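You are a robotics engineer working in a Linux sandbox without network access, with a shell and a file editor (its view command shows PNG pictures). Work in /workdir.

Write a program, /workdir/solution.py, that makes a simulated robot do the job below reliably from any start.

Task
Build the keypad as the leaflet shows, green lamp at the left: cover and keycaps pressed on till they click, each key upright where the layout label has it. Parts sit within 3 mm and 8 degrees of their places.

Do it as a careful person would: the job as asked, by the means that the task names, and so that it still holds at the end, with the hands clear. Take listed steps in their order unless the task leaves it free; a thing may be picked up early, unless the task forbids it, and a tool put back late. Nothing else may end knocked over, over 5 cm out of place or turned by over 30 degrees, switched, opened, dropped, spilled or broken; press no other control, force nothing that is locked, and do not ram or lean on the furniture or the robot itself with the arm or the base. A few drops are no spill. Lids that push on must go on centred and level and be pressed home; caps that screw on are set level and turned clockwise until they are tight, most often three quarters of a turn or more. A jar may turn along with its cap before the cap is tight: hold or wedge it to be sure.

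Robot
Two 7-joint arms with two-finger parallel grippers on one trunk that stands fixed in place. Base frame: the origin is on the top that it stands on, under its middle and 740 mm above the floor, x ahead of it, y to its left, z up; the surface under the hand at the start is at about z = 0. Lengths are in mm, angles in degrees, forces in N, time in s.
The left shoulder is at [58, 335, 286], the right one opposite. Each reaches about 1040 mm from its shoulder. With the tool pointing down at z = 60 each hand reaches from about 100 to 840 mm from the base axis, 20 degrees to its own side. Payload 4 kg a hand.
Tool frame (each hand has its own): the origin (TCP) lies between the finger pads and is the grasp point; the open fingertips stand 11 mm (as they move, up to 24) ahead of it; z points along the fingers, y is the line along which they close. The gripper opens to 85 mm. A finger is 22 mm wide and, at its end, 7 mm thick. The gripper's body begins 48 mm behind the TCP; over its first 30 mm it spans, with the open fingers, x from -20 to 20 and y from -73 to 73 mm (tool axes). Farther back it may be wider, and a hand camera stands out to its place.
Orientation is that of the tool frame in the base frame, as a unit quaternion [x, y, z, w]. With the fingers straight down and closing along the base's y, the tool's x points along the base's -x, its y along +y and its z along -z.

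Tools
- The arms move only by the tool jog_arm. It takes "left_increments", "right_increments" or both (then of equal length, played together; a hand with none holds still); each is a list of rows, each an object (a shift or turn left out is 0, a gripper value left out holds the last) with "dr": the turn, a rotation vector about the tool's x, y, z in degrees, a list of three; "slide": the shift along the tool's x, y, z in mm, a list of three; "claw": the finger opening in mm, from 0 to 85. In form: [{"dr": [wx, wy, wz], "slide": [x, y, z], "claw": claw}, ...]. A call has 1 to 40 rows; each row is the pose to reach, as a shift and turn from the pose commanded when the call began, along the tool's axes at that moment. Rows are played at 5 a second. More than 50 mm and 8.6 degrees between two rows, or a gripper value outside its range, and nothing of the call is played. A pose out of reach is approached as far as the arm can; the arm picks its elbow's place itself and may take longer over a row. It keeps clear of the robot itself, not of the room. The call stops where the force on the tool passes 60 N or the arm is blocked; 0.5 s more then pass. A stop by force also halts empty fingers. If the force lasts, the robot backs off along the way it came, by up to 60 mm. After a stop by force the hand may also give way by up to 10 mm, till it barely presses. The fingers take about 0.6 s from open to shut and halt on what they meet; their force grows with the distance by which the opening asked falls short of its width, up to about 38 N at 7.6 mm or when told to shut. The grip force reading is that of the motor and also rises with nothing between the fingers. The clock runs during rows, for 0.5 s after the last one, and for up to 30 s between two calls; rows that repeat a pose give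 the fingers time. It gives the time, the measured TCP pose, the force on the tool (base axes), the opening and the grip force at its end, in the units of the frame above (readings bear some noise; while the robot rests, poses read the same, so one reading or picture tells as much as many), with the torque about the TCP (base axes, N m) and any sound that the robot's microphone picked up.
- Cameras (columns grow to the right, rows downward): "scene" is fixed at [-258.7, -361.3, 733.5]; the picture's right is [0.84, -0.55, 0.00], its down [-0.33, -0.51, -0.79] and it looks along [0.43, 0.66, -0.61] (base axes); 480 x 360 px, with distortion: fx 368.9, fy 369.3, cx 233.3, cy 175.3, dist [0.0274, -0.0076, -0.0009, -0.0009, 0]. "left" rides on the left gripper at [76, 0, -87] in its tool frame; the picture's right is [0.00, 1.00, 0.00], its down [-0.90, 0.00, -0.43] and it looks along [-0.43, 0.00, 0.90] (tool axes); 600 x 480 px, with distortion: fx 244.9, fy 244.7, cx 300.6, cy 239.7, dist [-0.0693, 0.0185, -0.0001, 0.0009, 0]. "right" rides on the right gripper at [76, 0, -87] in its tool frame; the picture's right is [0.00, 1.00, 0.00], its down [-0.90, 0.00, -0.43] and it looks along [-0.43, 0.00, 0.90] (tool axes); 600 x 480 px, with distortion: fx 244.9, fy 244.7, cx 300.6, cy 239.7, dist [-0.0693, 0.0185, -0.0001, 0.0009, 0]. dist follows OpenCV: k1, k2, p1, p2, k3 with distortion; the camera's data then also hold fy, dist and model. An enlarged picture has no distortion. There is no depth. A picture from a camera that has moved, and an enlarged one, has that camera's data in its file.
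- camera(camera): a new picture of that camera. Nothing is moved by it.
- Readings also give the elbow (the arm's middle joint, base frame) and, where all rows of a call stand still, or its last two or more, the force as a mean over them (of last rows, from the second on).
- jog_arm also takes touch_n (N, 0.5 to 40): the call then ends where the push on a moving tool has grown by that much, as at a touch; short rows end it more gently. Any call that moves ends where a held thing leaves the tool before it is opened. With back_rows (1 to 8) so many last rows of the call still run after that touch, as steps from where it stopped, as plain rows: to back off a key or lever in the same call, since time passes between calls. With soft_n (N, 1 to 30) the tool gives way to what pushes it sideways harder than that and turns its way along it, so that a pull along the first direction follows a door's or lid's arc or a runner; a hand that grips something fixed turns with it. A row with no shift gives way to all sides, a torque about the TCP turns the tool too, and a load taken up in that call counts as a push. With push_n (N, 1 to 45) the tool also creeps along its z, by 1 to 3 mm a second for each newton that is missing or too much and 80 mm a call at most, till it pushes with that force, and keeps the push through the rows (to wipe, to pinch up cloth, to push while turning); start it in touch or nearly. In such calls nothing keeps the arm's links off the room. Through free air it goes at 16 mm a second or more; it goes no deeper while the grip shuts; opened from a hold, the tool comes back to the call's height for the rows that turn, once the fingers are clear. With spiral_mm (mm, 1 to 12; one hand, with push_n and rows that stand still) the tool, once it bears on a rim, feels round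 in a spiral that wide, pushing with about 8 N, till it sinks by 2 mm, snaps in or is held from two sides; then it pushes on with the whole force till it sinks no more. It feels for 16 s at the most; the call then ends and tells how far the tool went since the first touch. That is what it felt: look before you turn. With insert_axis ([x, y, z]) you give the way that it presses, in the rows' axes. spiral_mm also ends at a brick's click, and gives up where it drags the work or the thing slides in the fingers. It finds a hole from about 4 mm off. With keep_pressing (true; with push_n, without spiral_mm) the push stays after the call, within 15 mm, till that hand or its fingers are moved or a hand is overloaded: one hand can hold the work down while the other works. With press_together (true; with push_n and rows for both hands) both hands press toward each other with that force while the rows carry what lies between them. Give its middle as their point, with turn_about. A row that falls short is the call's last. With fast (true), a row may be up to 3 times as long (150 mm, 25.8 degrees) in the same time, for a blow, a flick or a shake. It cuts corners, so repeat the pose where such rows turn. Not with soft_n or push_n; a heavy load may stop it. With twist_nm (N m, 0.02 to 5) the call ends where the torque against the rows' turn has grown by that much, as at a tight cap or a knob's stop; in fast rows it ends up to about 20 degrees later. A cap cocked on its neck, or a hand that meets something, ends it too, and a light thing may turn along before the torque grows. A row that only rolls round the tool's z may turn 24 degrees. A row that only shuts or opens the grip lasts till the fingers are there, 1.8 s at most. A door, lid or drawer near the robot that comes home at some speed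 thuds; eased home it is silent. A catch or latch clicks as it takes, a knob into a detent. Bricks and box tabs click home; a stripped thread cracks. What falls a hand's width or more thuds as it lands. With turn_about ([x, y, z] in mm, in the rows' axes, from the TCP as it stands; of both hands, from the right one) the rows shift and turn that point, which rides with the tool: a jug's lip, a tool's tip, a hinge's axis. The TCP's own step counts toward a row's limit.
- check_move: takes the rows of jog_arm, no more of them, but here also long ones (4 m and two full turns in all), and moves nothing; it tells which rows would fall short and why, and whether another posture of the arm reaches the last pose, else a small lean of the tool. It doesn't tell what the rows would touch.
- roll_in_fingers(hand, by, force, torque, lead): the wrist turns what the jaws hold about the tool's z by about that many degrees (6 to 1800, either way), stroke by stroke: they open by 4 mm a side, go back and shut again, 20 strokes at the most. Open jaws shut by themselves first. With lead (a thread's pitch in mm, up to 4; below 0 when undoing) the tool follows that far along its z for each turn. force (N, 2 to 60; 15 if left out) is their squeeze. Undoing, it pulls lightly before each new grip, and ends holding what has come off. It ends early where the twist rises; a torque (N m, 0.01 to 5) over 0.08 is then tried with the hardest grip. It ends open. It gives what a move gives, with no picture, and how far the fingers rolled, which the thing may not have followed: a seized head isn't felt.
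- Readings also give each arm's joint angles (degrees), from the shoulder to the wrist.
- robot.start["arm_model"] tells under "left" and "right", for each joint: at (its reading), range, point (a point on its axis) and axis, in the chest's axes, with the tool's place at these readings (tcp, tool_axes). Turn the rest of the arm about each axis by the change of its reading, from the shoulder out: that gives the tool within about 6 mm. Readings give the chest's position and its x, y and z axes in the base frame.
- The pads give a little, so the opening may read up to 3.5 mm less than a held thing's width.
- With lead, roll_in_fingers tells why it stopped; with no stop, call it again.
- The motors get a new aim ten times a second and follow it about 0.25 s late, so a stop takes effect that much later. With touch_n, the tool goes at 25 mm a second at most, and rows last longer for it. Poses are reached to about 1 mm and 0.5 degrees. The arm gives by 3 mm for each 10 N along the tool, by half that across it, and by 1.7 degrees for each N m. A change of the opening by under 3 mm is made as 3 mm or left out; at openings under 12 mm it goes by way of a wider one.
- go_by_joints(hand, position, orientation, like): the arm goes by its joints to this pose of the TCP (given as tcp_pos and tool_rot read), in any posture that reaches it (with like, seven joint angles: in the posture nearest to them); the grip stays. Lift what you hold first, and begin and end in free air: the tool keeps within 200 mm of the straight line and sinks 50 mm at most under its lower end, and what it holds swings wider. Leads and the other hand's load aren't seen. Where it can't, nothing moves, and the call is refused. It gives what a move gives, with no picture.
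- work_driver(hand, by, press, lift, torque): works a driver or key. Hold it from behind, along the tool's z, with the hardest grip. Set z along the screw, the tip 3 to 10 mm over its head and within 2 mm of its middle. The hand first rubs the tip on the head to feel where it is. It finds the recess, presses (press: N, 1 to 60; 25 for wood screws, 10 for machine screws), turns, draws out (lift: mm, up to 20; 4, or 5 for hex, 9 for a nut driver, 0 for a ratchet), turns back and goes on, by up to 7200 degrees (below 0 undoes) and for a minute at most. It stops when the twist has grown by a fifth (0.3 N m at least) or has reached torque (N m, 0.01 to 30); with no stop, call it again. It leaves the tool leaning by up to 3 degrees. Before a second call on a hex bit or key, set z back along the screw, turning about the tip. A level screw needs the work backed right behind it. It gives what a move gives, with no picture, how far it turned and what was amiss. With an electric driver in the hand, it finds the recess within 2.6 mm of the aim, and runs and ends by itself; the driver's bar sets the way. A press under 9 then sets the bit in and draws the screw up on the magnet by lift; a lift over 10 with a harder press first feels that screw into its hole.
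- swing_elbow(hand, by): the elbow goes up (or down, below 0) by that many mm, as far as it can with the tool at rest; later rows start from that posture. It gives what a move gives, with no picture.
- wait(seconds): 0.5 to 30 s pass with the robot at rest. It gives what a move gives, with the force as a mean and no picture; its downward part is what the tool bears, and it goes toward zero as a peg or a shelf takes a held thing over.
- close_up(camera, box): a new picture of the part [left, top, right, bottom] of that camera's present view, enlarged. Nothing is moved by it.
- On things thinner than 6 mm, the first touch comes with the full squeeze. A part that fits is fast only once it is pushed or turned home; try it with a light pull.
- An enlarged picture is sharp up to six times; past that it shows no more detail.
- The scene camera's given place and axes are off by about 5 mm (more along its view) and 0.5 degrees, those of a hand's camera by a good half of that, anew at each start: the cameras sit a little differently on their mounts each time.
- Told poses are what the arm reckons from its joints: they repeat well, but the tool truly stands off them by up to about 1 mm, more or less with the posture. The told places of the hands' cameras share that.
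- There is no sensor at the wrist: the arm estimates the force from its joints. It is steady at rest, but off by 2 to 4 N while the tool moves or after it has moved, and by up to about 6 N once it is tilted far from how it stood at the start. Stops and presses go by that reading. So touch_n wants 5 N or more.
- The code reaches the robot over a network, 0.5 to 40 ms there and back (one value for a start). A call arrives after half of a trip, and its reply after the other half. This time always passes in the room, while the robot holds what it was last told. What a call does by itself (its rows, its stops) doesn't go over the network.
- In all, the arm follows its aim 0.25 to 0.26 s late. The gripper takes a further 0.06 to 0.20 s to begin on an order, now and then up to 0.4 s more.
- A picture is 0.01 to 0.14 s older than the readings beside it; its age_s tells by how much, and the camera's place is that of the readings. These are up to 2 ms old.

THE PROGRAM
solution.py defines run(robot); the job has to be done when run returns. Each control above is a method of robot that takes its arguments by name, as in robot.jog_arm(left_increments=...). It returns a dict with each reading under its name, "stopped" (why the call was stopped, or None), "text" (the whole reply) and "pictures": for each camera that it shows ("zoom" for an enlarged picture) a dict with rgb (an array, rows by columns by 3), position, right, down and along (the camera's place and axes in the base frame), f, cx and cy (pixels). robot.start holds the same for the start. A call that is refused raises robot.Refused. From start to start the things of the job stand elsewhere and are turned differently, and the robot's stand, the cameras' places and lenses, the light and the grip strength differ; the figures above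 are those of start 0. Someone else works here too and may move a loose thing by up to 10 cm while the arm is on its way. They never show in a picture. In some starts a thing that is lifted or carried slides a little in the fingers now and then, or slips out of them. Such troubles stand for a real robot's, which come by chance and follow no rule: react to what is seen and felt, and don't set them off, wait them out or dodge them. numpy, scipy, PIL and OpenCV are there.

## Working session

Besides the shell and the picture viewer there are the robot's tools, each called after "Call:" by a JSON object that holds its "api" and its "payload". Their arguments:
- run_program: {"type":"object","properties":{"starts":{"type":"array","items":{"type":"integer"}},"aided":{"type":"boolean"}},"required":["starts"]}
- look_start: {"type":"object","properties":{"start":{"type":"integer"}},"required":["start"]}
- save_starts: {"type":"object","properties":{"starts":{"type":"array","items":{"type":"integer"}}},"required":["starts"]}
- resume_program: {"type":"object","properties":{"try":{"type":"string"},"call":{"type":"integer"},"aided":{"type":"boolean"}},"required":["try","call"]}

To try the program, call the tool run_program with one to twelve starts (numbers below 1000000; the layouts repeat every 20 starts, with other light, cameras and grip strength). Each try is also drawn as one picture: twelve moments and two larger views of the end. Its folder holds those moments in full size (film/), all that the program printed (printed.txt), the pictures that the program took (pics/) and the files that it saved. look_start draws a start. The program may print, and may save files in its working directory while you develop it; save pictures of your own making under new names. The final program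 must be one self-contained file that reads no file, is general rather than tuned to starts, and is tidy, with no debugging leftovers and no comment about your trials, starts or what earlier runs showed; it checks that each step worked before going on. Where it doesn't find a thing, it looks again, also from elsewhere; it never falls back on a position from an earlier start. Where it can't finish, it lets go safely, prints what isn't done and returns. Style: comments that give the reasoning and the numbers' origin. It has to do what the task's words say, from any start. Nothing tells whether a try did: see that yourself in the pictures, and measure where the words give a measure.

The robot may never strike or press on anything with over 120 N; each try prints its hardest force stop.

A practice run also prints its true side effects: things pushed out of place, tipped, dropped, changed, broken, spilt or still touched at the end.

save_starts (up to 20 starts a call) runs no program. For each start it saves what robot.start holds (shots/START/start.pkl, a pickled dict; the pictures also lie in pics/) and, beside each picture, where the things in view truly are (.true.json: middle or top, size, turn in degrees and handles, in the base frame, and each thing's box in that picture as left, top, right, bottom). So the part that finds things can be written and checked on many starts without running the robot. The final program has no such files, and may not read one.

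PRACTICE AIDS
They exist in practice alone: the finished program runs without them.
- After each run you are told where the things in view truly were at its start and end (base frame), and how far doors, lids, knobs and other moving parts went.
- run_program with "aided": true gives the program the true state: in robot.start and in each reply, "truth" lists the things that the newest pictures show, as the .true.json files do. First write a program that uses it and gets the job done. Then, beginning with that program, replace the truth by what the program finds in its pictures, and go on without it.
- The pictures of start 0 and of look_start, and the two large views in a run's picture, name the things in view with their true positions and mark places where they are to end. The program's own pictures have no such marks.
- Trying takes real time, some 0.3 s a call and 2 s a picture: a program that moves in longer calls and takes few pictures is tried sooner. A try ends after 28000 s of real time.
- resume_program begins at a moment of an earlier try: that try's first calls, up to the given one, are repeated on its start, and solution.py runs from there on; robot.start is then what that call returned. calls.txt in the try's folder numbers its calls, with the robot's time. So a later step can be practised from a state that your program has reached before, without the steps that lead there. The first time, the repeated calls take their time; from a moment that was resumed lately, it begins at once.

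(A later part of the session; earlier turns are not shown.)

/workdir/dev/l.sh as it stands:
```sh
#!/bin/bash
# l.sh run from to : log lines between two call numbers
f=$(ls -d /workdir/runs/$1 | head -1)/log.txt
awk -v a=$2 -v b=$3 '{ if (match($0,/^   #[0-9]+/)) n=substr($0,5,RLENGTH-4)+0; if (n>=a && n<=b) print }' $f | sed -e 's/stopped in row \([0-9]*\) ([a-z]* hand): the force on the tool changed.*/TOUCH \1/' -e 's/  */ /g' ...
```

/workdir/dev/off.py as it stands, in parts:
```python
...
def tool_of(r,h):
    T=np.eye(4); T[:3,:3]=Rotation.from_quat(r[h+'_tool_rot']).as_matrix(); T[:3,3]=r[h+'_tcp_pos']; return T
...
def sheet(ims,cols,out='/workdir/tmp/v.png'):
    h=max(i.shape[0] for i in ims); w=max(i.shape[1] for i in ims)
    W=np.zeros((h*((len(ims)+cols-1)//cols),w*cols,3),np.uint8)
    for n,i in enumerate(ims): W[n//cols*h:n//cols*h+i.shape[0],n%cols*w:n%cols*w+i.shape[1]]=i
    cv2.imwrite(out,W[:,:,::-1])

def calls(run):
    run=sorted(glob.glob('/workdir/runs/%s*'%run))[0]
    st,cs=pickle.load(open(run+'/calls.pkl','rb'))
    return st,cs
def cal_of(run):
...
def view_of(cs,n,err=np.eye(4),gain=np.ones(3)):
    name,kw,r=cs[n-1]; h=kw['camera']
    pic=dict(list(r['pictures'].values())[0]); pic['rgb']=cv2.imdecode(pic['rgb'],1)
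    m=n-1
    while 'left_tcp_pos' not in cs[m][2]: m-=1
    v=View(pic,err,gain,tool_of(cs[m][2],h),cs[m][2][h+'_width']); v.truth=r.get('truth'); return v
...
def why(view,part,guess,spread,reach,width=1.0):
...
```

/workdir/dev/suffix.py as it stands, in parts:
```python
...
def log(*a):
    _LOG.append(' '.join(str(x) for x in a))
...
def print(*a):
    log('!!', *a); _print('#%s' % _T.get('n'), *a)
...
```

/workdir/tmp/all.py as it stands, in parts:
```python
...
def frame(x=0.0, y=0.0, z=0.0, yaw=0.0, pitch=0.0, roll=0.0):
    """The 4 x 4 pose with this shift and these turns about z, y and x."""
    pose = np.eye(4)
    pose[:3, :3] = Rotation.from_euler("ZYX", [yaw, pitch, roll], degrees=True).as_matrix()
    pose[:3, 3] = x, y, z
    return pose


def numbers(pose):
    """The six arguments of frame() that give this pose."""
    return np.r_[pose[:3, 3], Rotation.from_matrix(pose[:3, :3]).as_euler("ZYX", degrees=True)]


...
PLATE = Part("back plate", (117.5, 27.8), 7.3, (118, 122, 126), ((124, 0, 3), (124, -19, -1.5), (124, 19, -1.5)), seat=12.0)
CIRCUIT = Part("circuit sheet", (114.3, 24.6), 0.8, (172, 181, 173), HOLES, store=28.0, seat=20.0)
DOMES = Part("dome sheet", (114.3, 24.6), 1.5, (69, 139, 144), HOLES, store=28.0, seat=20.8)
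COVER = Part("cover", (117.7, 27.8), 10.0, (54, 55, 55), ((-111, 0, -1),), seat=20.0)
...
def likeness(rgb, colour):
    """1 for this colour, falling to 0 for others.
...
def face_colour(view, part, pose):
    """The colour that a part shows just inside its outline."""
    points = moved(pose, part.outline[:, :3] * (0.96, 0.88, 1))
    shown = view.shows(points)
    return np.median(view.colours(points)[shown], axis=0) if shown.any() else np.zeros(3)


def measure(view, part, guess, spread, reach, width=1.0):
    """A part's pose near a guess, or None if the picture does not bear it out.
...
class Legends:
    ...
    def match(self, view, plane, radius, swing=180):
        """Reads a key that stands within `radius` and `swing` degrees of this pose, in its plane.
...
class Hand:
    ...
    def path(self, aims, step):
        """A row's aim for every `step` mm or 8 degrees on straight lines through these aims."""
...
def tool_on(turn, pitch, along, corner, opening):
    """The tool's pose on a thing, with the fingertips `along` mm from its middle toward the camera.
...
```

```bash
cd /workdir && ls runs | tail -14; dev/l.sh '068_start44*' 86 108 300; echo ------; dev/l.sh '068_start40*' 80 100 300
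```

```text
066_start45
067_start33
068_start40
068_start41
068_start42
068_start44
068_start46
068_start48
068_start54
068_start56
068_start57
068_start65
068_start67
068_start69
 #86 t=132.1 l 10 [ 286.8 583.2 99. -179.79 9.98] F [-0.3, 2.3, -0.3] w 85.2 0.1 j [-51, 21, 7, 130, -25, 26, 79] 
 #87 close_up [88, 0, 518, 343]
 measure dome sheet 8 [350.39 584.53 27.97 90.95 0.18 0.26] ('vs guess', array([ 2.16, -0.35, 0.51, -0.25, -0.48, -1.21])) [([350.0, 584.0, 31.0], -89.0, 0, [28.0, 34.0])]
 measure dome sheet 8 [350.39 584.46 27.97 90.95 0.12 0.23] ('vs guess', array([-0.07, 0. , 0. , 0. , -0.05, -0.03])) [([350.0, 584.0, 31.0], -89.0, 0, [28.0, 34.0])]
 sight_jig [-0.43 -0.18 -0.08 0.01]
 #88 t=134.4 l 8 [ 320. 560.4 94. -224.61 -5.09] F [-1.0, 2.9, -0.3] w 64.0 0.1 j [-31, 25, 8, 122, 2, 34, 81] 
 #89 t=136.5 l 8 [ 350.3 537.9 73.9 -268.91 -19.87] F [-2.5, 2.0, 0.3] w 64.0 0.1 j [-6, 28, 18, 131, 36, 18, 76] 
 #90 close_up [114, 62, 481, 356]
 measure dome sheet 5 [350.44 583.57 27.85 -89.01 0.28 -0.17] ('vs guess', array([ 0.88, 0.04, -0.12, 0.04, 0.41, 0.06])) [([350.0, 584.0, 31.0], -89.0, 0, [28.0, 34.0])]
 #91 t=139.1 l 10 [ 351.5 536.8 49. -268.87 -20.28] F [0.1, 0.6, 0.6] w 64.0 0.1 j [-2, 33, 22, 133, 38, 11, 72] 
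 #92 t=141.1 l 2 [ 351.6 537.2 49.6 -268.87 -20.28] F [-0.8, 0.4, -0.1] w 29.5 0.1 j [-2, 33, 22, 133, 38, 12, 72] 
 #93 t=141.8 l 5 [ 351.4 536.7 54. -268.87 -20.28] F [-0.4, 2.1, -2.0] w 24.8 8.4 j [-3, 32, 22, 132, 38, 13, 72] stopped in row 2 (left hand): the held thing left the tool; the commanded pose is now the measured one
!! laying the dome sheet: stopped in row 2 (left hand): the held thing left the tool; the commanded pose is now the measured one; trying again
 #94 t=142.7 l 4 [ 352. 537. 81.5 -268.95 -19.95] F [-0.5, 1.5, 1.2] w 23.5 0.1 j [-7, 27, 16, 131, 36, 20, 76] stopped in row 3 (left hand): the held thing left the tool; the commanded pose is now the measured one
 #95 t=143.8 l 2 [ 352. 537. 81.4 -268.95 -19.95] F [-0.7, 1.5, 1.3] w 62.5 0.1 j [-7, 27, 16, 131, 36, 20, 76] 
 #96 t=144.7 l 2 [ 351.9 536.9 90.2 -268.95 -19.95] F [-0.8, 0.6, -1.1] w 62.5 0.0 j [-7, 25, 15, 131, 35, 21, 77] 
 #97 t=146.8 l 8 [ 320.7 560.2 94.8 -224.45 -4.94] F [0.2, 1.7, 0.2] w 85.2 0.0 j [-32, 25, 6, 122, 4, 34, 80] 
 #98 t=148.9 l 8 [ 288.2 585.1 99.8 -179.99 9.87] F [0.7, 2.4, 0.5] w 85.2 0.0 j [-52, 21, 4, 129, -22, 26, 76] 
 #99 close_up [87, 0, 518, 345]
 measure dome sheet 8 [349.83 585.26 28.03 -89.27 -0.06 -0.17] ('vs guess', array([-0.81, -0.55, 0.07, -0.22, 0.06, 0.06])) [([350.0, 585.0, 31.0], -89.0, 0, [28.0, 34.0])]
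 measure dome sheet 8 [349.83 585.25 28.03 -89.27 -0.06 -0.17] ('vs guess', array([0., 0., 0., 0., 0., 0.])) [([350.0, 585.0, 31.0], -89.0, 0, [28.0, 34.0])]
 sight_jig [-0.24 -0.29 -0.03 0.02]
 #100 t=151.2 l 8 [ 319. 608.1 95.3 -134.57 -4.98] F [-1.0, 0.8, -0.8] w 64.5 0.0 j [-24, 33, 33, 112, -23, 47, 25] 
 #101 t=152.3 l swing_elbow [ 319.1 608.4 95.3 -134.67 -4.98] F [-0.5, 1.9, 0.2] w 64.5 0.1 j [-30, 31, 25, 112, -17, 45, 19] left hand out of reach, approached as far as the arm can: row 1
 #102 t=154.4 l 8 [349.6 631.8 73.3 -89.27 -20.11] F [0.6, 0.2, 0.8] w 64.5 0.1 j [-37, 45, 30, 95, -33, 67, -10] 
 #103 t=155.4 l swing_elbow [349. 632. 73.4 -89.27 -20.11] F [-0.2, 0.5, 0.0] w 64.5 0.1 j [-41, 44, 22, 95, -28, 65, -14] left hand out of reach, approached as far as the arm can: row 1
 #104 close_up [117, 62, 484, 356]
 measure dome sheet 5 [350.25 585.48 28.2 -89.27 -0.28 -0.03] ('vs guess', array([-0.22, 0.42, 0.16, -0.01, -0.22, 0.14])) [([350.0, 585.0, 31.0], -89.0, 0, [28.0, 34.0])]
 #105 t=158.0 l 10 [349.5 632.2 49.2 -89.27 -20.11] F [-2.2, 1.3, 1.2] w 64.5 0.1 j [-42, 46, 21, 96, -29, 62, -12] 
 #106 t=160.0 l 2 [350. 632.3 49.6 -89.2 -20.36] F [-1.3, 2.9, 1.9] w 24.0 8.3 j [-42, 47, 21, 95, -29, 62, -13] stopped in row 2 (left hand): the held thing left the tool; the commanded pose is now the measured one
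 #107 t=160.9 l 2 [349.9 632.2 49.6 -89.2 -20.36] F [-1.7, 2.8, 1.2] w 24.0 8.7 j [-42, 47, 21, 95, -29, 62, -13] 
 #108 t=162.4 l 5 [350. 631.8 62. -89.2 -20.36] F [-1.6, 3.4, -1.6] w 24.0 8.8 j [-41, 45, 22, 95, -29, 64, -13] 
------
 #80 t=129.4 l 8 [ 263. 360.8 100.4 -135.23 -18.06] F [-0.2, 0.3, 0.1] w 85.1 0.0 j [-27, 22, -9, 133, -7, 42, -20] 
 #81 t=131.5 l 8 [ 251.6 337.7 110.7 -179.9 -16.21] F [-0.7, 0.8, -0.7] w 85.1 0.0 j [-16, 19, -17, 134, 8, 45, -8] 
 #82 close_up [52, 0, 552, 400]
 measure circuit sheet 8 [274.77 337.46 20.22 -89.9 -0.13 0.14] ('vs guess', array([ 0.38, -0.48, 0.52, -0.03, -0.13, 0.14])) [([275.0, 337.0, 20.0], -90.0, 0, [20.0, 21.0])]
 measure circuit sheet 8 [274.77 337.48 20.22 -89.89 -0.14 0.15] ('vs guess', array([-0.02, 0. , 0. , 0.01, -0.01, 0. ])) [([275.0, 337.0, 20.0], -90.0, 0, [20.0, 21.0])]
 sight_jig [ 0.09 0.29 0.15 -0. ]
== laying the dome sheet
 measure dome sheet 8 [301.81 632.91 28.73 90.83 0.08 0.72] ('vs guess', array([1.59, 0.38, 0.73, 0.83, 0.08, 0.72])) [([300.0, 634.0, 31.0], -89.0, 0, [28.0, 34.0])]
 measure dome sheet 8 [301.89 632.81 28.91 90.85 0.11 0.64] ('vs guess', array([-0.11, -0.07, 0.18, 0.02, 0.03, -0.07])) [([300.0, 634.0, 31.0], -89.0, 0, [28.0, 34.0])]
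 #83 t=134.7 l 10 [ 239.7 633.5 101.1 -180.23 10.21] F [0.3, -0.1, -1.0] w 85.1 0.1 j [-84, 25, -21, 125, -2, 28, 67] 
 #84 close_up [81, 0, 522, 352]
 measure dome sheet 8 [299.83 634.67 28.08 91.07 0.2 0.15] ('vs guess', array([ 1.9 , 2.02, -0.85, 0.22, 0.09, -0.5 ])) [([300.0, 634.0, 31.0], -89.0, 0, [28.0, 34.0])]
 measure dome sheet 8 [299.83 634.71 28.08 91.07 0.22 0.14] ('vs guess', array([ 0.03, 0. , -0. , 0. , 0.02, -0.01])) [([300.0, 634.0, 31.0], -89.0, 0, [28.0, 34.0])]
 sight_jig [ 0.21 0.4 0.04 -0.02]
 #85 t=137.8 l 9 [ 271.8 659.2 94.9 -130.87 -6.06] F [-2.0, 0.6, 0.2] w 63.8 0.2 j [-53, 32, 5, 108, -3, 46, 11] 
 #86 t=139.9 l 8 [299.3 680.5 73.7 -89.09 -20.28] F [0.3, 1.0, -0.9] w 63.8 0.1 j [-55, 45, 12, 91, -18, 65, -15] 
 #87 close_up [113, 55, 494, 360]
 measure dome sheet 5 [299.78 634.24 27.78 -88.85 -0.29 -0.08] ('vs guess', array([ 0.46, -0.06, -0.3 , 0.08, -0.07, 0.06])) [([300.0, 634.0, 31.0], -89.0, 0, [28.0, 34.0])]
 #88 t=142.5 l 10 [298.5 681.3 48.9 -88.57 -20.62] F [-1.7, 0.5, -0.7] w 63.8 0.0 j [-56, 47, 11, 92, -20, 62, -14] 
 #89 t=144.5 l 2 [299.1 682.4 50.2 -88.53 -20.19] F [-0.4, 1.9, 3.0] w 25.5 6.2 j [-56, 47, 11, 92, -20, 62, -14] 
 #90 t=146.0 l 5 [298.6 681.3 61.3 -88.53 -20.19] F [0.3, -1.3, -0.3] w 25.5 5.7 j [-56, 46, 12, 92, -19, 63, -14] 
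 #91 t=148.6 l 10 [274. 386.3 63.2 -89.95 -20.19] F [-1.2, 1.0, -1.4] w 25.5 5.7 j [-37, 28, 0, 139, -33, 31, -22] 
 #92 close_up [80, 17, 541, 386]
!! laying the dome sheet: the dome sheet is not seen in the fingers; trying again
 #93 t=151.1 l 10 [299.3 681.6 61.3 -88.54 -20.87] F [-1.2, 0.1, -0.3] w 25.5 5.6 j [-56, 46, 11, 91, -19, 64, -15] 
 #94 t=155.5 l 19 [299.1 681.5 50.4 -88.6 -20.78] F [-0.6, -0.4, 2.8] w 25.5 6.0 j [-56, 47, 11, 91, -19, 63, -14] 
 #95 t=156.8 l 2 [299.1 681.5 49.4 -88.6 -20.78] F [-0.4, 0.5, -0.9] w 62.3 0.0 j [-56, 47, 11, 91, -19, 62, -14] 
 #96 t=158.1 l 4 [299.9 681.3 89.6 -88.6 -20.78] F [-0.9, -0.1, -1.6] w 62.3 0.0 j [-56, 43, 12, 90, -18, 68, -16] 
 #97 t=160.8 l 9 [ 266. 657. 95.9 -138.01 -4.11] F [0.9, 0.1, -0.2] w 85.1 0.0 j [-54, 30, 4, 111, -1, 43, 17] 
 #98 t=162.9 l 8 [ 238.3 634.4 99.7 -179.62 10.1 ] F [-0.3, -0.3, -0.5] w 85.1 0.0 j [-83, 24, -19, 125, -3, 27, 68] 
 #99 close_up [81, 0, 525, 355]
 measure dome sheet 8 [299.74 633.02 28.09 -88.81 -0.27 -0.12] ('vs guess', array([ 1.69, -0.12, 0.01, 0.12, -0.05, 0.02])) [([300.0, 633.0, 31.0], -89.0, 0, [28.0, 34.0])]
 measure dome sheet 8 [299.74 633.01 28.09 -88.81 -0.27 -0.12] ('vs guess', array([ 0.01, -0. , -0. , 0. , 0. , 0. ])) [([300.0, 633.0, 31.0], -89.0, 0, [28.0, 34.0])]
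 sight_jig [ 0.4 0.43 0.06 -0.02]
 #100 t=165.4 l 8 [ 270.2 610.5 95. -224.45 -4.74] F [-0.3, 1.1, -0.7] w 64.2 0.0 j [-62, 26, -17, 122, 22, 35, 73] 
```

```bash
cd /workdir && cat tmp/i1.py; grep -h '^!!' runs/068*/log.txt | cut -c1-170 | sed 's/key [0-9] of the [a-z]* row/key/' | sort | uniq -c | sort -rn | head -30
```

```text
import sys,re; sys.path.insert(0,'/workdir/dev')
from off import *
r=sys.argv[1]
st,cs=calls(r); cal=cal_of(r)
sheet([np.clip(view_of(cs,int(n)).rgb,0,255).astype(np.uint8) for n in sys.argv[2:]],3 if len(sys.argv)>6 else 2)
     10 !! The keypad is built.
      2 !! laying the circuit sheet: the circuit sheet is not in the fingers; trying again
      1 !! laying the dome sheet: the dome sheet is not seen in the fingers; trying again
      1 !! laying the dome sheet: stopped in row 2 (left hand): the held thing left the tool; the commanded pose is now the measured one; trying again
      1 !! laying the circuit sheet: stopped in row 5 (left hand): the held thing left the tool; the commanded pose is now the measured one; trying again
      1 !! laying the circuit sheet: stopped in row 4 (right hand): the held thing left the tool; the commanded pose is now the measured one; trying again
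      1 !! laying the circuit sheet: stopped in row 4 (left hand): the held thing left the tool; the commanded pose is now the measured one; trying again
      1 !! laying the back plate: the back plate is no longer where it was; trying again
      1 !! key: the keycap is not seen where it was; trying again
      1 !! Stopped: laying and pressing the cover did not work in 10 tries. Not done: laying and pressing the cover, and all that follows it.
      1 !! Stopped: a keycap was not found standing upright. Not done: key, and all that follows it.
```

```bash
cd /workdir && cat dev/off.py && python3 tmp/i1.py 068_start40 87 92 && dev/l.sh '068_start40*' 100 116 260
```

```text
"""offline helpers"""
import sys,pickle,time,numpy as np,cv2,glob,types
np.set_printoptions(suppress=True,precision=2,linewidth=220)
S=types.ModuleType('S'); sys.modules['S']=S
exec(compile(''.join(open(f).read() for f in sorted(glob.glob('/workdir/src/*.py'))),'/workdir/tmp/all.py','exec'),S.__dict__)
open('/workdir/tmp/all.py','w').write(''.join(open(f).read() for f in sorted(glob.glob('/workdir/src/*.py'))))
from S import *
def tool_of(r,h):
    T=np.eye(4); T[:3,:3]=Rotation.from_quat(r[h+'_tool_rot']).as_matrix(); T[:3,3]=r[h+'_tcp_pos']; return T
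MOUNT=np.eye(4); MOUNT[:3,:3]=np.c_[[0,1.,0],[-.9026,0,-.4305],[-.4305,0,.9026]]; MOUNT[:3,3]=[76,0,-87]
def load(f,err=np.eye(4),h='left'):
    d=pickle.load(open('/workdir/runs/'+f+'.pkl','rb')); pic=d[0]
    w=d[2][h+'_width'] if len(d)>2 and isinstance(d[2],dict) else 85
    v=View(pic,err,np.ones(3),camera_pose(pic)@np.linalg.inv(MOUNT),w); v.truth=d[1]; v.w=w
    return v
def draw(v,items,k=1):
    im=cv2.resize(np.clip(v.rgb,0,255).astype(np.uint8),None,fx=k,fy=k,interpolation=cv2.INTER_CUBIC)
    for pose,pts in items:
        if pose is None: continue
        P=moved(pose,pts[:,:3]); sh=v.shows(P)
        for p,s in zip(v.pixels(P),sh):
            if np.abs(p).max()<5000: cv2.circle(im,(int((p[0]+.5)*k),int((p[1]+.5)*k)),1,(255,0,255) if s else (255,255,0),-1)
    return im
def sheet(ims,cols,out='/workdir/tmp/v.png'):
    h=max(i.shape[0] for i in ims); w=max(i.shape[1] for i in ims)
    W=np.zeros((h*((len(ims)+cols-1)//cols),w*cols,3),np.uint8)
    for n,i in enumerate(ims): W[n//cols*h:n//cols*h+i.shape[0],n%cols*w:n%cols*w+i.shape[1]]=i
    cv2.imwrite(out,W[:,:,::-1])

def calls(run):
    run=sorted(glob.glob('/workdir/runs/%s*'%run))[0]
    st,cs=pickle.load(open(run+'/calls.pkl','rb'))
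    return st,cs
def cal_of(run):
    run=sorted(glob.glob('/workdir/runs/%s*'%run))[0]
    import re
    out=[]
    for l in open(run+'/log.txt'):
        if l.startswith('  calibrate'):
            a=[[float(x) for x in g.split()] for g in re.findall(r'\[([^\]]*)\]',l)]
            out.append((frame(*a[0]),frame(*a[1])@np.linalg.inv(NEST)))
    return out
def view_of(cs,n,err=np.eye(4),gain=np.ones(3)):
    name,kw,r=cs[n-1]; h=kw['camera']
    pic=dict(list(r['pictures'].values())[0]); pic['rgb']=cv2.imdecode(pic['rgb'],1)
    m=n-1
    while 'left_tcp_pos' not in cs[m][2]: m-=1
    v=View(pic,err,gain,tool_of(cs[m][2],h),cs[m][2][h+'_width']); v.truth=r.get('truth'); return v
def pic_view(run,name,err=np.eye(4),w=70.4):
    import json
    run=sorted(glob.glob('/workdir/runs/%s*'%run))[0]
    pic=json.load(open(run+'/pics/'+name+'.json')); pic['rgb']=cv2.imread(run+'/pics/'+name+'.png')[:,:,::-1]
    return View(pic,err,np.ones(3),camera_pose(pic)@np.linalg.inv(MOUNT),w)
def why(view,part,guess,spread,reach,width=1.0):
    placing=lambda x,_: guess@frame(*x[:6])@np.diag([1,width+x[6],1,1])
    outline,rim=part.outline,0.
    if part in SHEETS:
        outline=np.vstack([outline]+[hole(x,y,part.top,HOLE_RADIUS) for x,y,_ in HOLES]); rim=3.2*width
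    x,points,on=fit([view],[(outline,part.top,rim)],placing,[*spread,0.1*(width<1)],reach)
    sides=[on[points[:,3+a]*s>.99] for a in (0,1) for s in (1,-1)]
    p=placing(x,view)
    print(x,[(len(s),int(s.sum())) for s in sides],face_colour(view,part,p),'like %.2f'%likeness(face_colour(view,part,p),part.colour),'marks %.2f'%mark_contrast(view,part,p))
    im=np.clip(view.rgb,0,255).astype(np.uint8).copy()
    for q,o in zip(view.pixels(moved(p,points[:,:3])),on): cv2.circle(im,(int(q[0]+.5),int(q[1]+.5)),1,(0,255,0) if o else (255,0,0),-1)
    return im
 #100 t=165.4 l 8 [ 270.2 610.5 95. -224.45 -4.74] F [-0.3, 1.1, -0.7] w 64.2 0.0 j [-62, 26, -17, 122, 22, 35, 73] 
 #101 t=167.6 l 8 [ 300.4 586. 73. -269.08 -19.63] F [0.0, 0.8, -1.9] w 64.2 0.0 j [-36, 27, -5, 135, 68, 20, 56] 
 #102 close_up [114, 62, 489, 362]
 measure dome sheet 5 [300.13 632.17 27.45 -88.77 0.21 -0.16] ('vs guess', array([ 0.85, 0.37, -0.64, 0.04, 0.48, -0.03])) [([300.0, 633.0, 31.0], -89.0, 0, [28.0, 34.0])]
 #103 t=170.1 l 10 [ 300.8 585.6 49.2 -268.47 -19.95] F [0.0, 0.5, 1.0] w 64.2 0.1 j [-30, 31, 2, 136, 83, 16, 40] 
 #104 t=172.4 l 2 [ 300.6 585.9 49.7 -268.6 -19.95] F [-0.6, 0.1, 0.3] w 23.6 7.7 j [-30, 31, 2, 136, 82, 16, 41] 
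 #105 t=173.9 l 5 [ 300.7 585.6 61.6 -268.53 -20.04] F [-1.0, 0.9, -1.7] w 24.3 9.6 j [-32, 29, -1, 136, 74, 18, 48] 
 #106 t=177.0 l 11 [ 274.5 292. 60.6 -269.76 -20.2 ] F [0.1, 0.5, -1.0] w 24.3 9.9 j [14, 31, -26, 140, 51, 38, 4] 
 #107 t=178.1 l swing_elbow [ 275.6 291.6 60.3 -269.78 -20.2 ] F [0.5, 0.7, -0.7] w 24.3 9.5 j [20, 29, -17, 140, 46, 34, 10] left hand out of reach, approached as far as the arm can: row 1
 #108 close_up [63, 5, 548, 393]
 measure dome sheet 8 [275.79 339.27 38.81 -90.12 0.25 -0.5 ] ('vs guess', array([-1.31, 0.48, 0.55, -0.33, 0.05, -0.21])) [([276.0, 340.0, 42.0], -90.0, 0, [38.0, 45.0])]
 sight_jig [ 0.05 0.21 -0.24 0.02]
 #109 t=179.1 l 2 [ 275.3 290.7 49.9 -269.85 -19.96] F [-1.5, 0.1, -0.9] w 24.3 9.8 j [22, 31, -15, 140, 50, 32, 6] 
 #110 close_up [69, 13, 540, 390]
 measure dome sheet 8 [275.76 337.97 28.55 -90.11 0.04 -0.11] ('vs guess', array([ 0.31, 0.07, 0.34, 0.08, 0.03, -0.01])) [([276.0, 339.0, 31.0], -90.0, 0, [28.0, 34.0])]
 sight_jig [-0.34 0.09 -0.11 0.02]
 #111 t=180.1 l 2 [ 275.5 291.6 50. -269.28 -20.03] F [-0.6, 0.4, -1.0] w 24.3 9.5 j [22, 31, -15, 140, 50, 32, 6] 
 #112 t=181.0 l 2 [ 274.9 290.7 50. -269.77 -19.95] F [-0.6, -0.1, -1.4] w 24.3 10.0 j [22, 31, -15, 141, 50, 32, 6] 
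 #113 t=181.9 l 2 [ 275.6 291.6 49.8 -269.28 -20.03] F [-0.4, 1.2, 0.7] w 24.3 10.2 j [22, 31, -15, 140, 50, 32, 6] 
 #114 t=182.9 l 2 [ 276.4 291.3 49.5 -269.69 -19.79] F [0.0, 0.8, -0.3] w 24.3 9.4 j [21, 31, -16, 140, 49, 32, 7] 
 #115 t=184.2 l 2 [ 275.2 291.8 49.7 -269.69 -19.79] F [0.2, 0.9, -1.1] w 61.9 0.1 j [21, 31, -16, 140, 49, 32, 7] 
 #116 t=185.7 l 5 [ 275.5 291.5 65. -269.61 -19.78] F [-1.2, 1.3, 0.1] w 61.9 0.0 j [19, 28, -18, 140, 45, 35, 11] 
```

View /workdir/tmp/v.png

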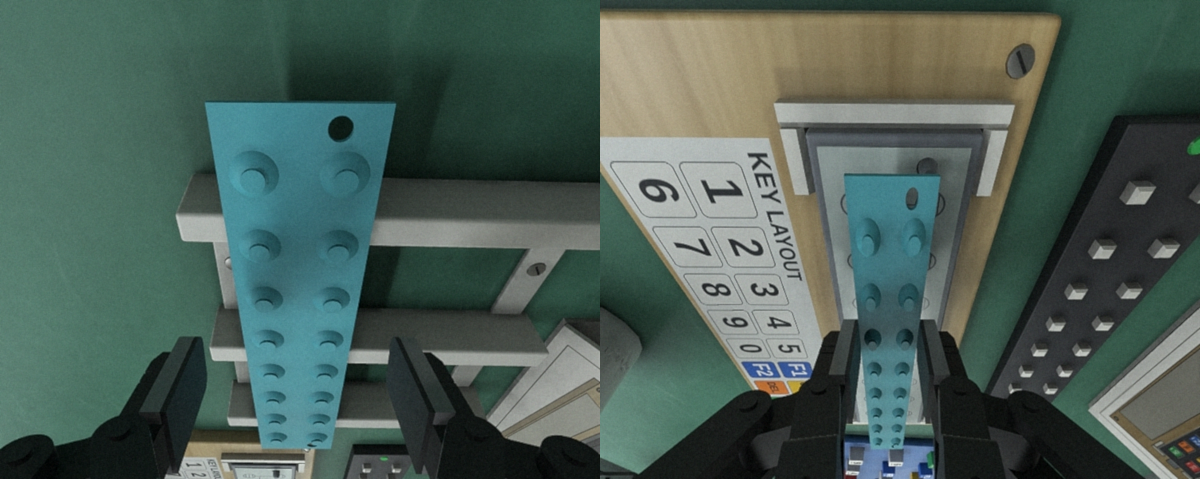

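```bash
cd /workdir && cat > tmp/m1.py <<'E'
import sys; sys.path.insert(0,'/workdir/dev')
from off import *
r='068_start40'; st,cs=calls(r); (err,jig),=cal_of(r)[:1]
import re
g=[l for l in open(glob.glob('/workdir/runs/'+r+'*')[0]+'/log.txt') if 'gain' in l][0]
gain=np.array([float(x) for x in re.findall(r'gain \[([^\]]*)\]',g)[0].split()])
v=view_of(cs,92,err,gain)
pose=frame(299.78,634.24,27.78,-88.85,-0.29,-0.08)
tool=tool_of(cs[88-1][2],'left'); tool2=tool_of(cs[89-1][2],'left')
grip0=tool_on(0,-20,42,-4.5,25)
for grip in (grip0,tool_on(180,-20,42,-4.5,25)):
    guess=v.tool@np.linalg.inv(grip); print(numbers(guess))
    if abs(numbers(guess)[3]+90)<10:
        ims=[why(v,DOMES,guess@frame(dx),(4,2,3,2,3,2),8,25/49) for dx in (0,1,-1,2)]
        print([measure(v,DOMES,guess@frame(dx),(4,2,3,2,3,2),8,25/49) is None for dx in (0,1,-1,2)])
sheet(ims,2)
print(v.truth and [t for t in v.truth if 'dome' in t['name']])
E
python3 tmp/m1.py
```

```text
Traceback (most recent call last):
  File "/workdir/tmp/m1.py", line 6, in <module>
    gain=np.array([float(x) for x in re.findall(r'gain \[([^\]]*)\]',g)[0].split()])
                                     ~~~~~~~~~~~~~~~~~~~~~~~~~~~~~~~~~~^^^
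IndexError: list index out of range
```

View /workdir/tmp/v.png

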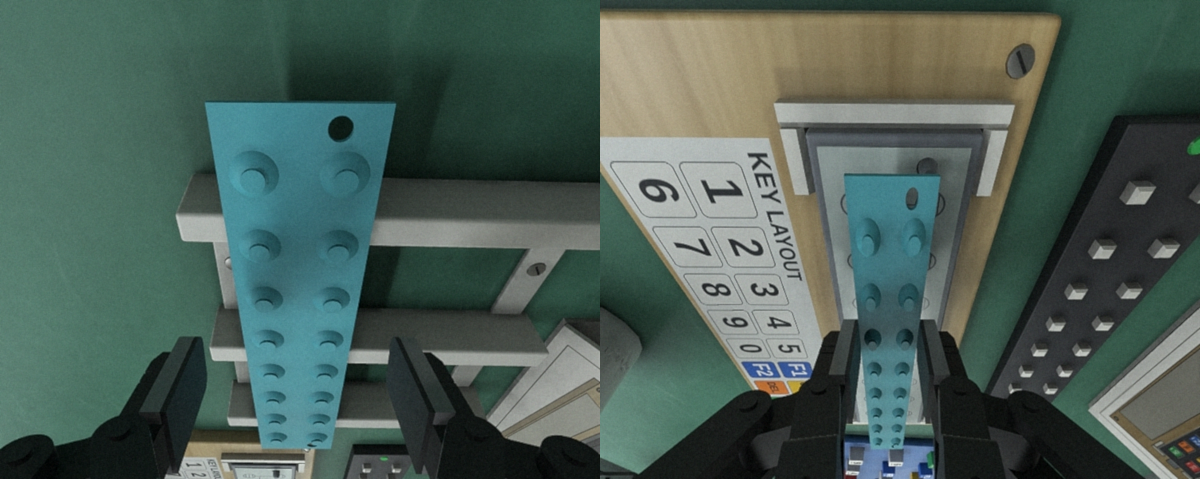

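```bash
cd /workdir && python3 - <<'E'
import re
s=open('tmp/m1.py').read()
s=s.replace("g=[l for l in open(glob.glob('/workdir/runs/'+r+'*')[0]+'/log.txt') if 'gain' in l][0]","g=[l for l in open(glob.glob('/workdir/runs/'+r+'*')[0]+'/log.txt') if l.startswith('  keys')][0]")
open('tmp/m1.py','w').write(s)
E
python3 tmp/m1.py
```

```text
[273.98 339.61  41.7  -89.95  -0.19  -0.17]
[ 1.21 -0.77 -0.44 -0.19  0.2  -0.18  0.  ] [(36, 33), (42, 23), (16, 9), (16, 15)] [ 82.21 125.06 131.28] like 0.12 marks 0.33
[ 0.32 -0.76 -0.59 -0.19  0.16 -0.21  0.  ] [(36, 32), (42, 23), (16, 8), (16, 15)] [ 81.83 125.19 131.29] like 0.13 marks 0.33
[ 2.11 -0.78 -0.34 -0.19  0.25 -0.2   0.  ] [(36, 32), (42, 23), (16, 9), (16, 15)] [ 82.21 125.14 131.28] like 0.12 marks 0.34
[-0.56 -0.76 -0.72 -0.19  0.11 -0.22  0.01] [(36, 32), (42, 24), (16, 8), (16, 15)] [ 81.52 125.22 131.37] like 0.14 marks 0.33
[True, True, True, True]
[273.98 339.61  41.7   90.05   0.19   0.17]
[{'name': 'rubber dome sheet', 'centre': [274.0, 338.0, 43.0], 'size': [229.0, 49.0, 6.0], 'yaw': -90.0, 'tilt': 0, 'foot_top_z': [40.0, 46.0]}]
```

View /workdir/tmp/v.png

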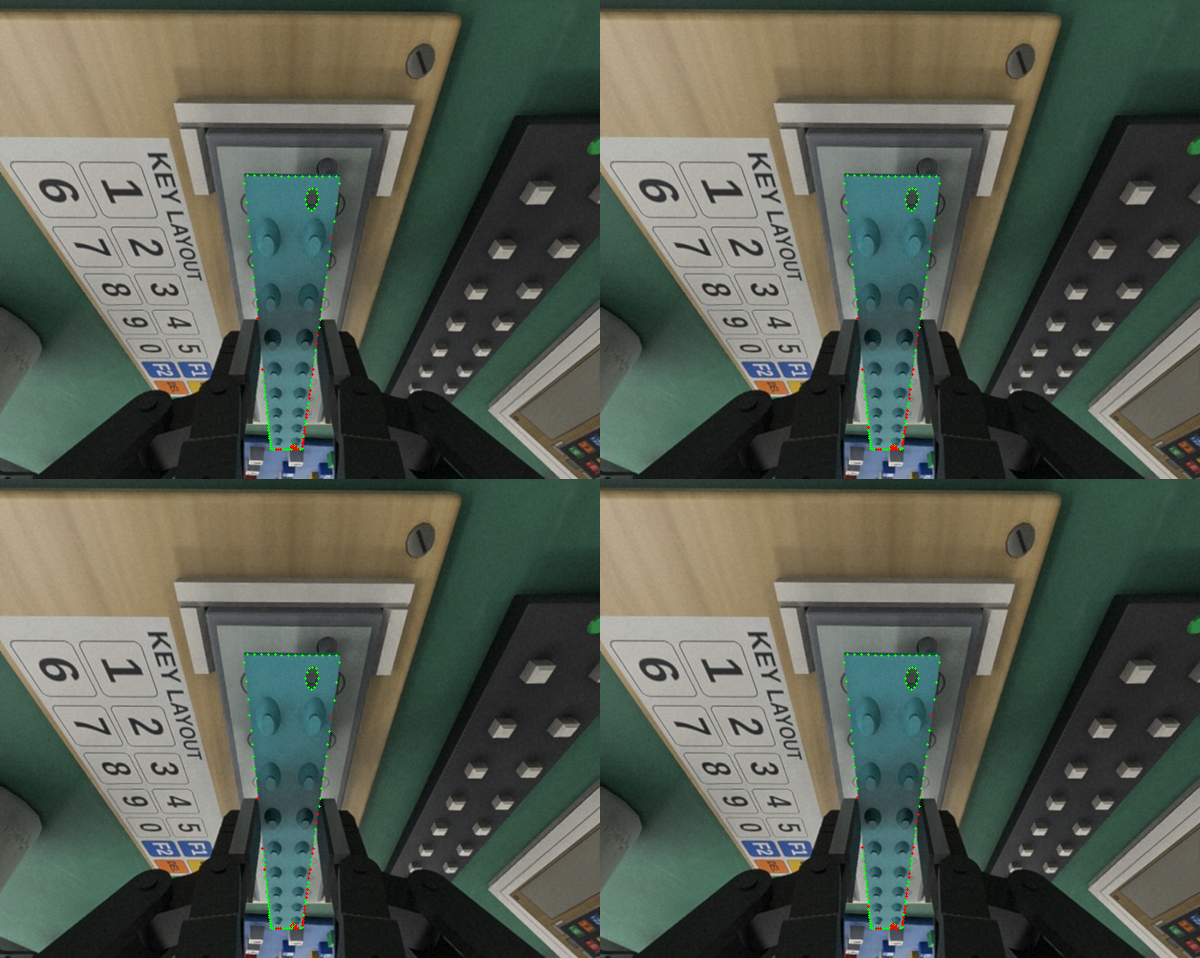

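```bash
cd /workdir && cat > tmp/m2.py <<'E'
import sys,re,collections; sys.path.insert(0,'/workdir/dev')
from off import *
P={p.name:p for p in (PLATE,CIRCUIT,DOMES,COVER)}
res=collections.defaultdict(list)
for d in sorted(glob.glob('/workdir/runs/053*')+glob.glob('/workdir/runs/068*')):
    r=d.split('/')[-1]; st,cs=calls(r); cal=cal_of(r); L=open(d+'/log.txt').read().split('\n')
    g=[l for l in L if l.startswith('  keys')]
    if not g: continue
    gain=np.array([float(x) for x in re.findall(r'gain \[([^\]]*)\]',g[0])[0].split()])
    n=None; done=set()
    for l in L:
        m=re.match(r'   #(\d+) (\S+)',l)
        if m: n=int(m[1]) if m[2]=='close_up' else None
        m=re.match(r'  measure (\w+ ?\w*?) (\d) \[([^\]]*)\]',l)
        if m and n and m[1] in P and n not in done and cs[n-1][1]['camera']=='left':
            done.add(n); v=view_of(cs,n,cal[0][0],gain); p=frame(*[float(x) for x in m[3].split()])
            held=v.blinds[1][1][1]<30 and abs(numbers(p)[0]-cal[0][1][0,3]-31)<5
            part=P[m[1]]
            if held and part is DOMES: p=p@np.diag([1,.51,1,1])
            c=face_colour(v,part,p); res[m[1],bool(held)].append((round(float(likeness(c,part.colour)),2),r,n,c.round().astype(int).tolist()))
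for k,v in sorted(res.items()):
    v.sort(); print(k,len(v),'median',v[len(v)//2][0]); [print('   ',x) for x in v[:4]]
E
python3 tmp/m2.py
```

```text
('back plate', False) 88 median 0.94
    (0.0, '053_start24', 29, [0, 0, 0])
    (0.0, '053_start33', 31, [0, 0, 0])
    (0.0, '053_start35', 31, [0, 0, 0])
    (0.0, '053_start39', 35, [0, 0, 0])
('back plate', True) 42 median 0.97
    (0.68, '068_start42', 50, [82, 85, 87])
    (0.73, '068_start65', 50, [85, 88, 90])
    (0.74, '053_start35', 49, [86, 89, 90])
    (0.78, '068_start42', 52, [88, 92, 94])
('circuit sheet', False) 76 median 0.98
    (0.0, '053_start24', 75, [0, 0, 0])
    (0.0, '053_start24', 100, [0, 0, 0])
    (0.0, '068_start40', 59, [0, 0, 0])
    (0.0, '068_start69', 72, [64, 99, 83])
('circuit sheet', True) 41 median 0.98
    (0.87, '068_start41', 68, [139, 146, 139])
    (0.89, '068_start42', 74, [141, 148, 142])
    (0.91, '053_start21', 69, [145, 151, 145])
    (0.91, '053_start39', 70, [147, 152, 146])
('cover', False) 98 median 0.96
    (0.72, '068_start54', 103, [38, 39, 38])
    (0.75, '053_start20', 121, [74, 75, 76])
    (0.75, '053_start26', 130, [74, 75, 76])
    (0.75, '053_start26', 190, [74, 76, 76])
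('cover', True) 59 median 0.83
    (0.49, '053_start26', 197, [89, 91, 90])
    (0.59, '053_start26', 137, [83, 85, 85])
    (0.6, '068_start57', 115, [82, 85, 83])
    (0.61, '053_start30', 131, [82, 83, 85])
('dome sheet', False) 67 median 0.9
    (0.56, '068_start40', 87, [78, 136, 142])
    (0.67, '053_start20', 102, [82, 146, 153])
    (0.68, '068_start65', 90, [68, 122, 127])
    (0.7, '068_start44', 104, [76, 136, 141])
('dome sheet', True) 40 median 0.69
    (0.22, '068_start44', 112, [73, 116, 122])
    (0.3, '068_start44', 110, [77, 126, 131])
    (0.35, '068_start65', 97, [71, 118, 122])
    (0.38, '068_start65', 95, [71, 120, 124])
```

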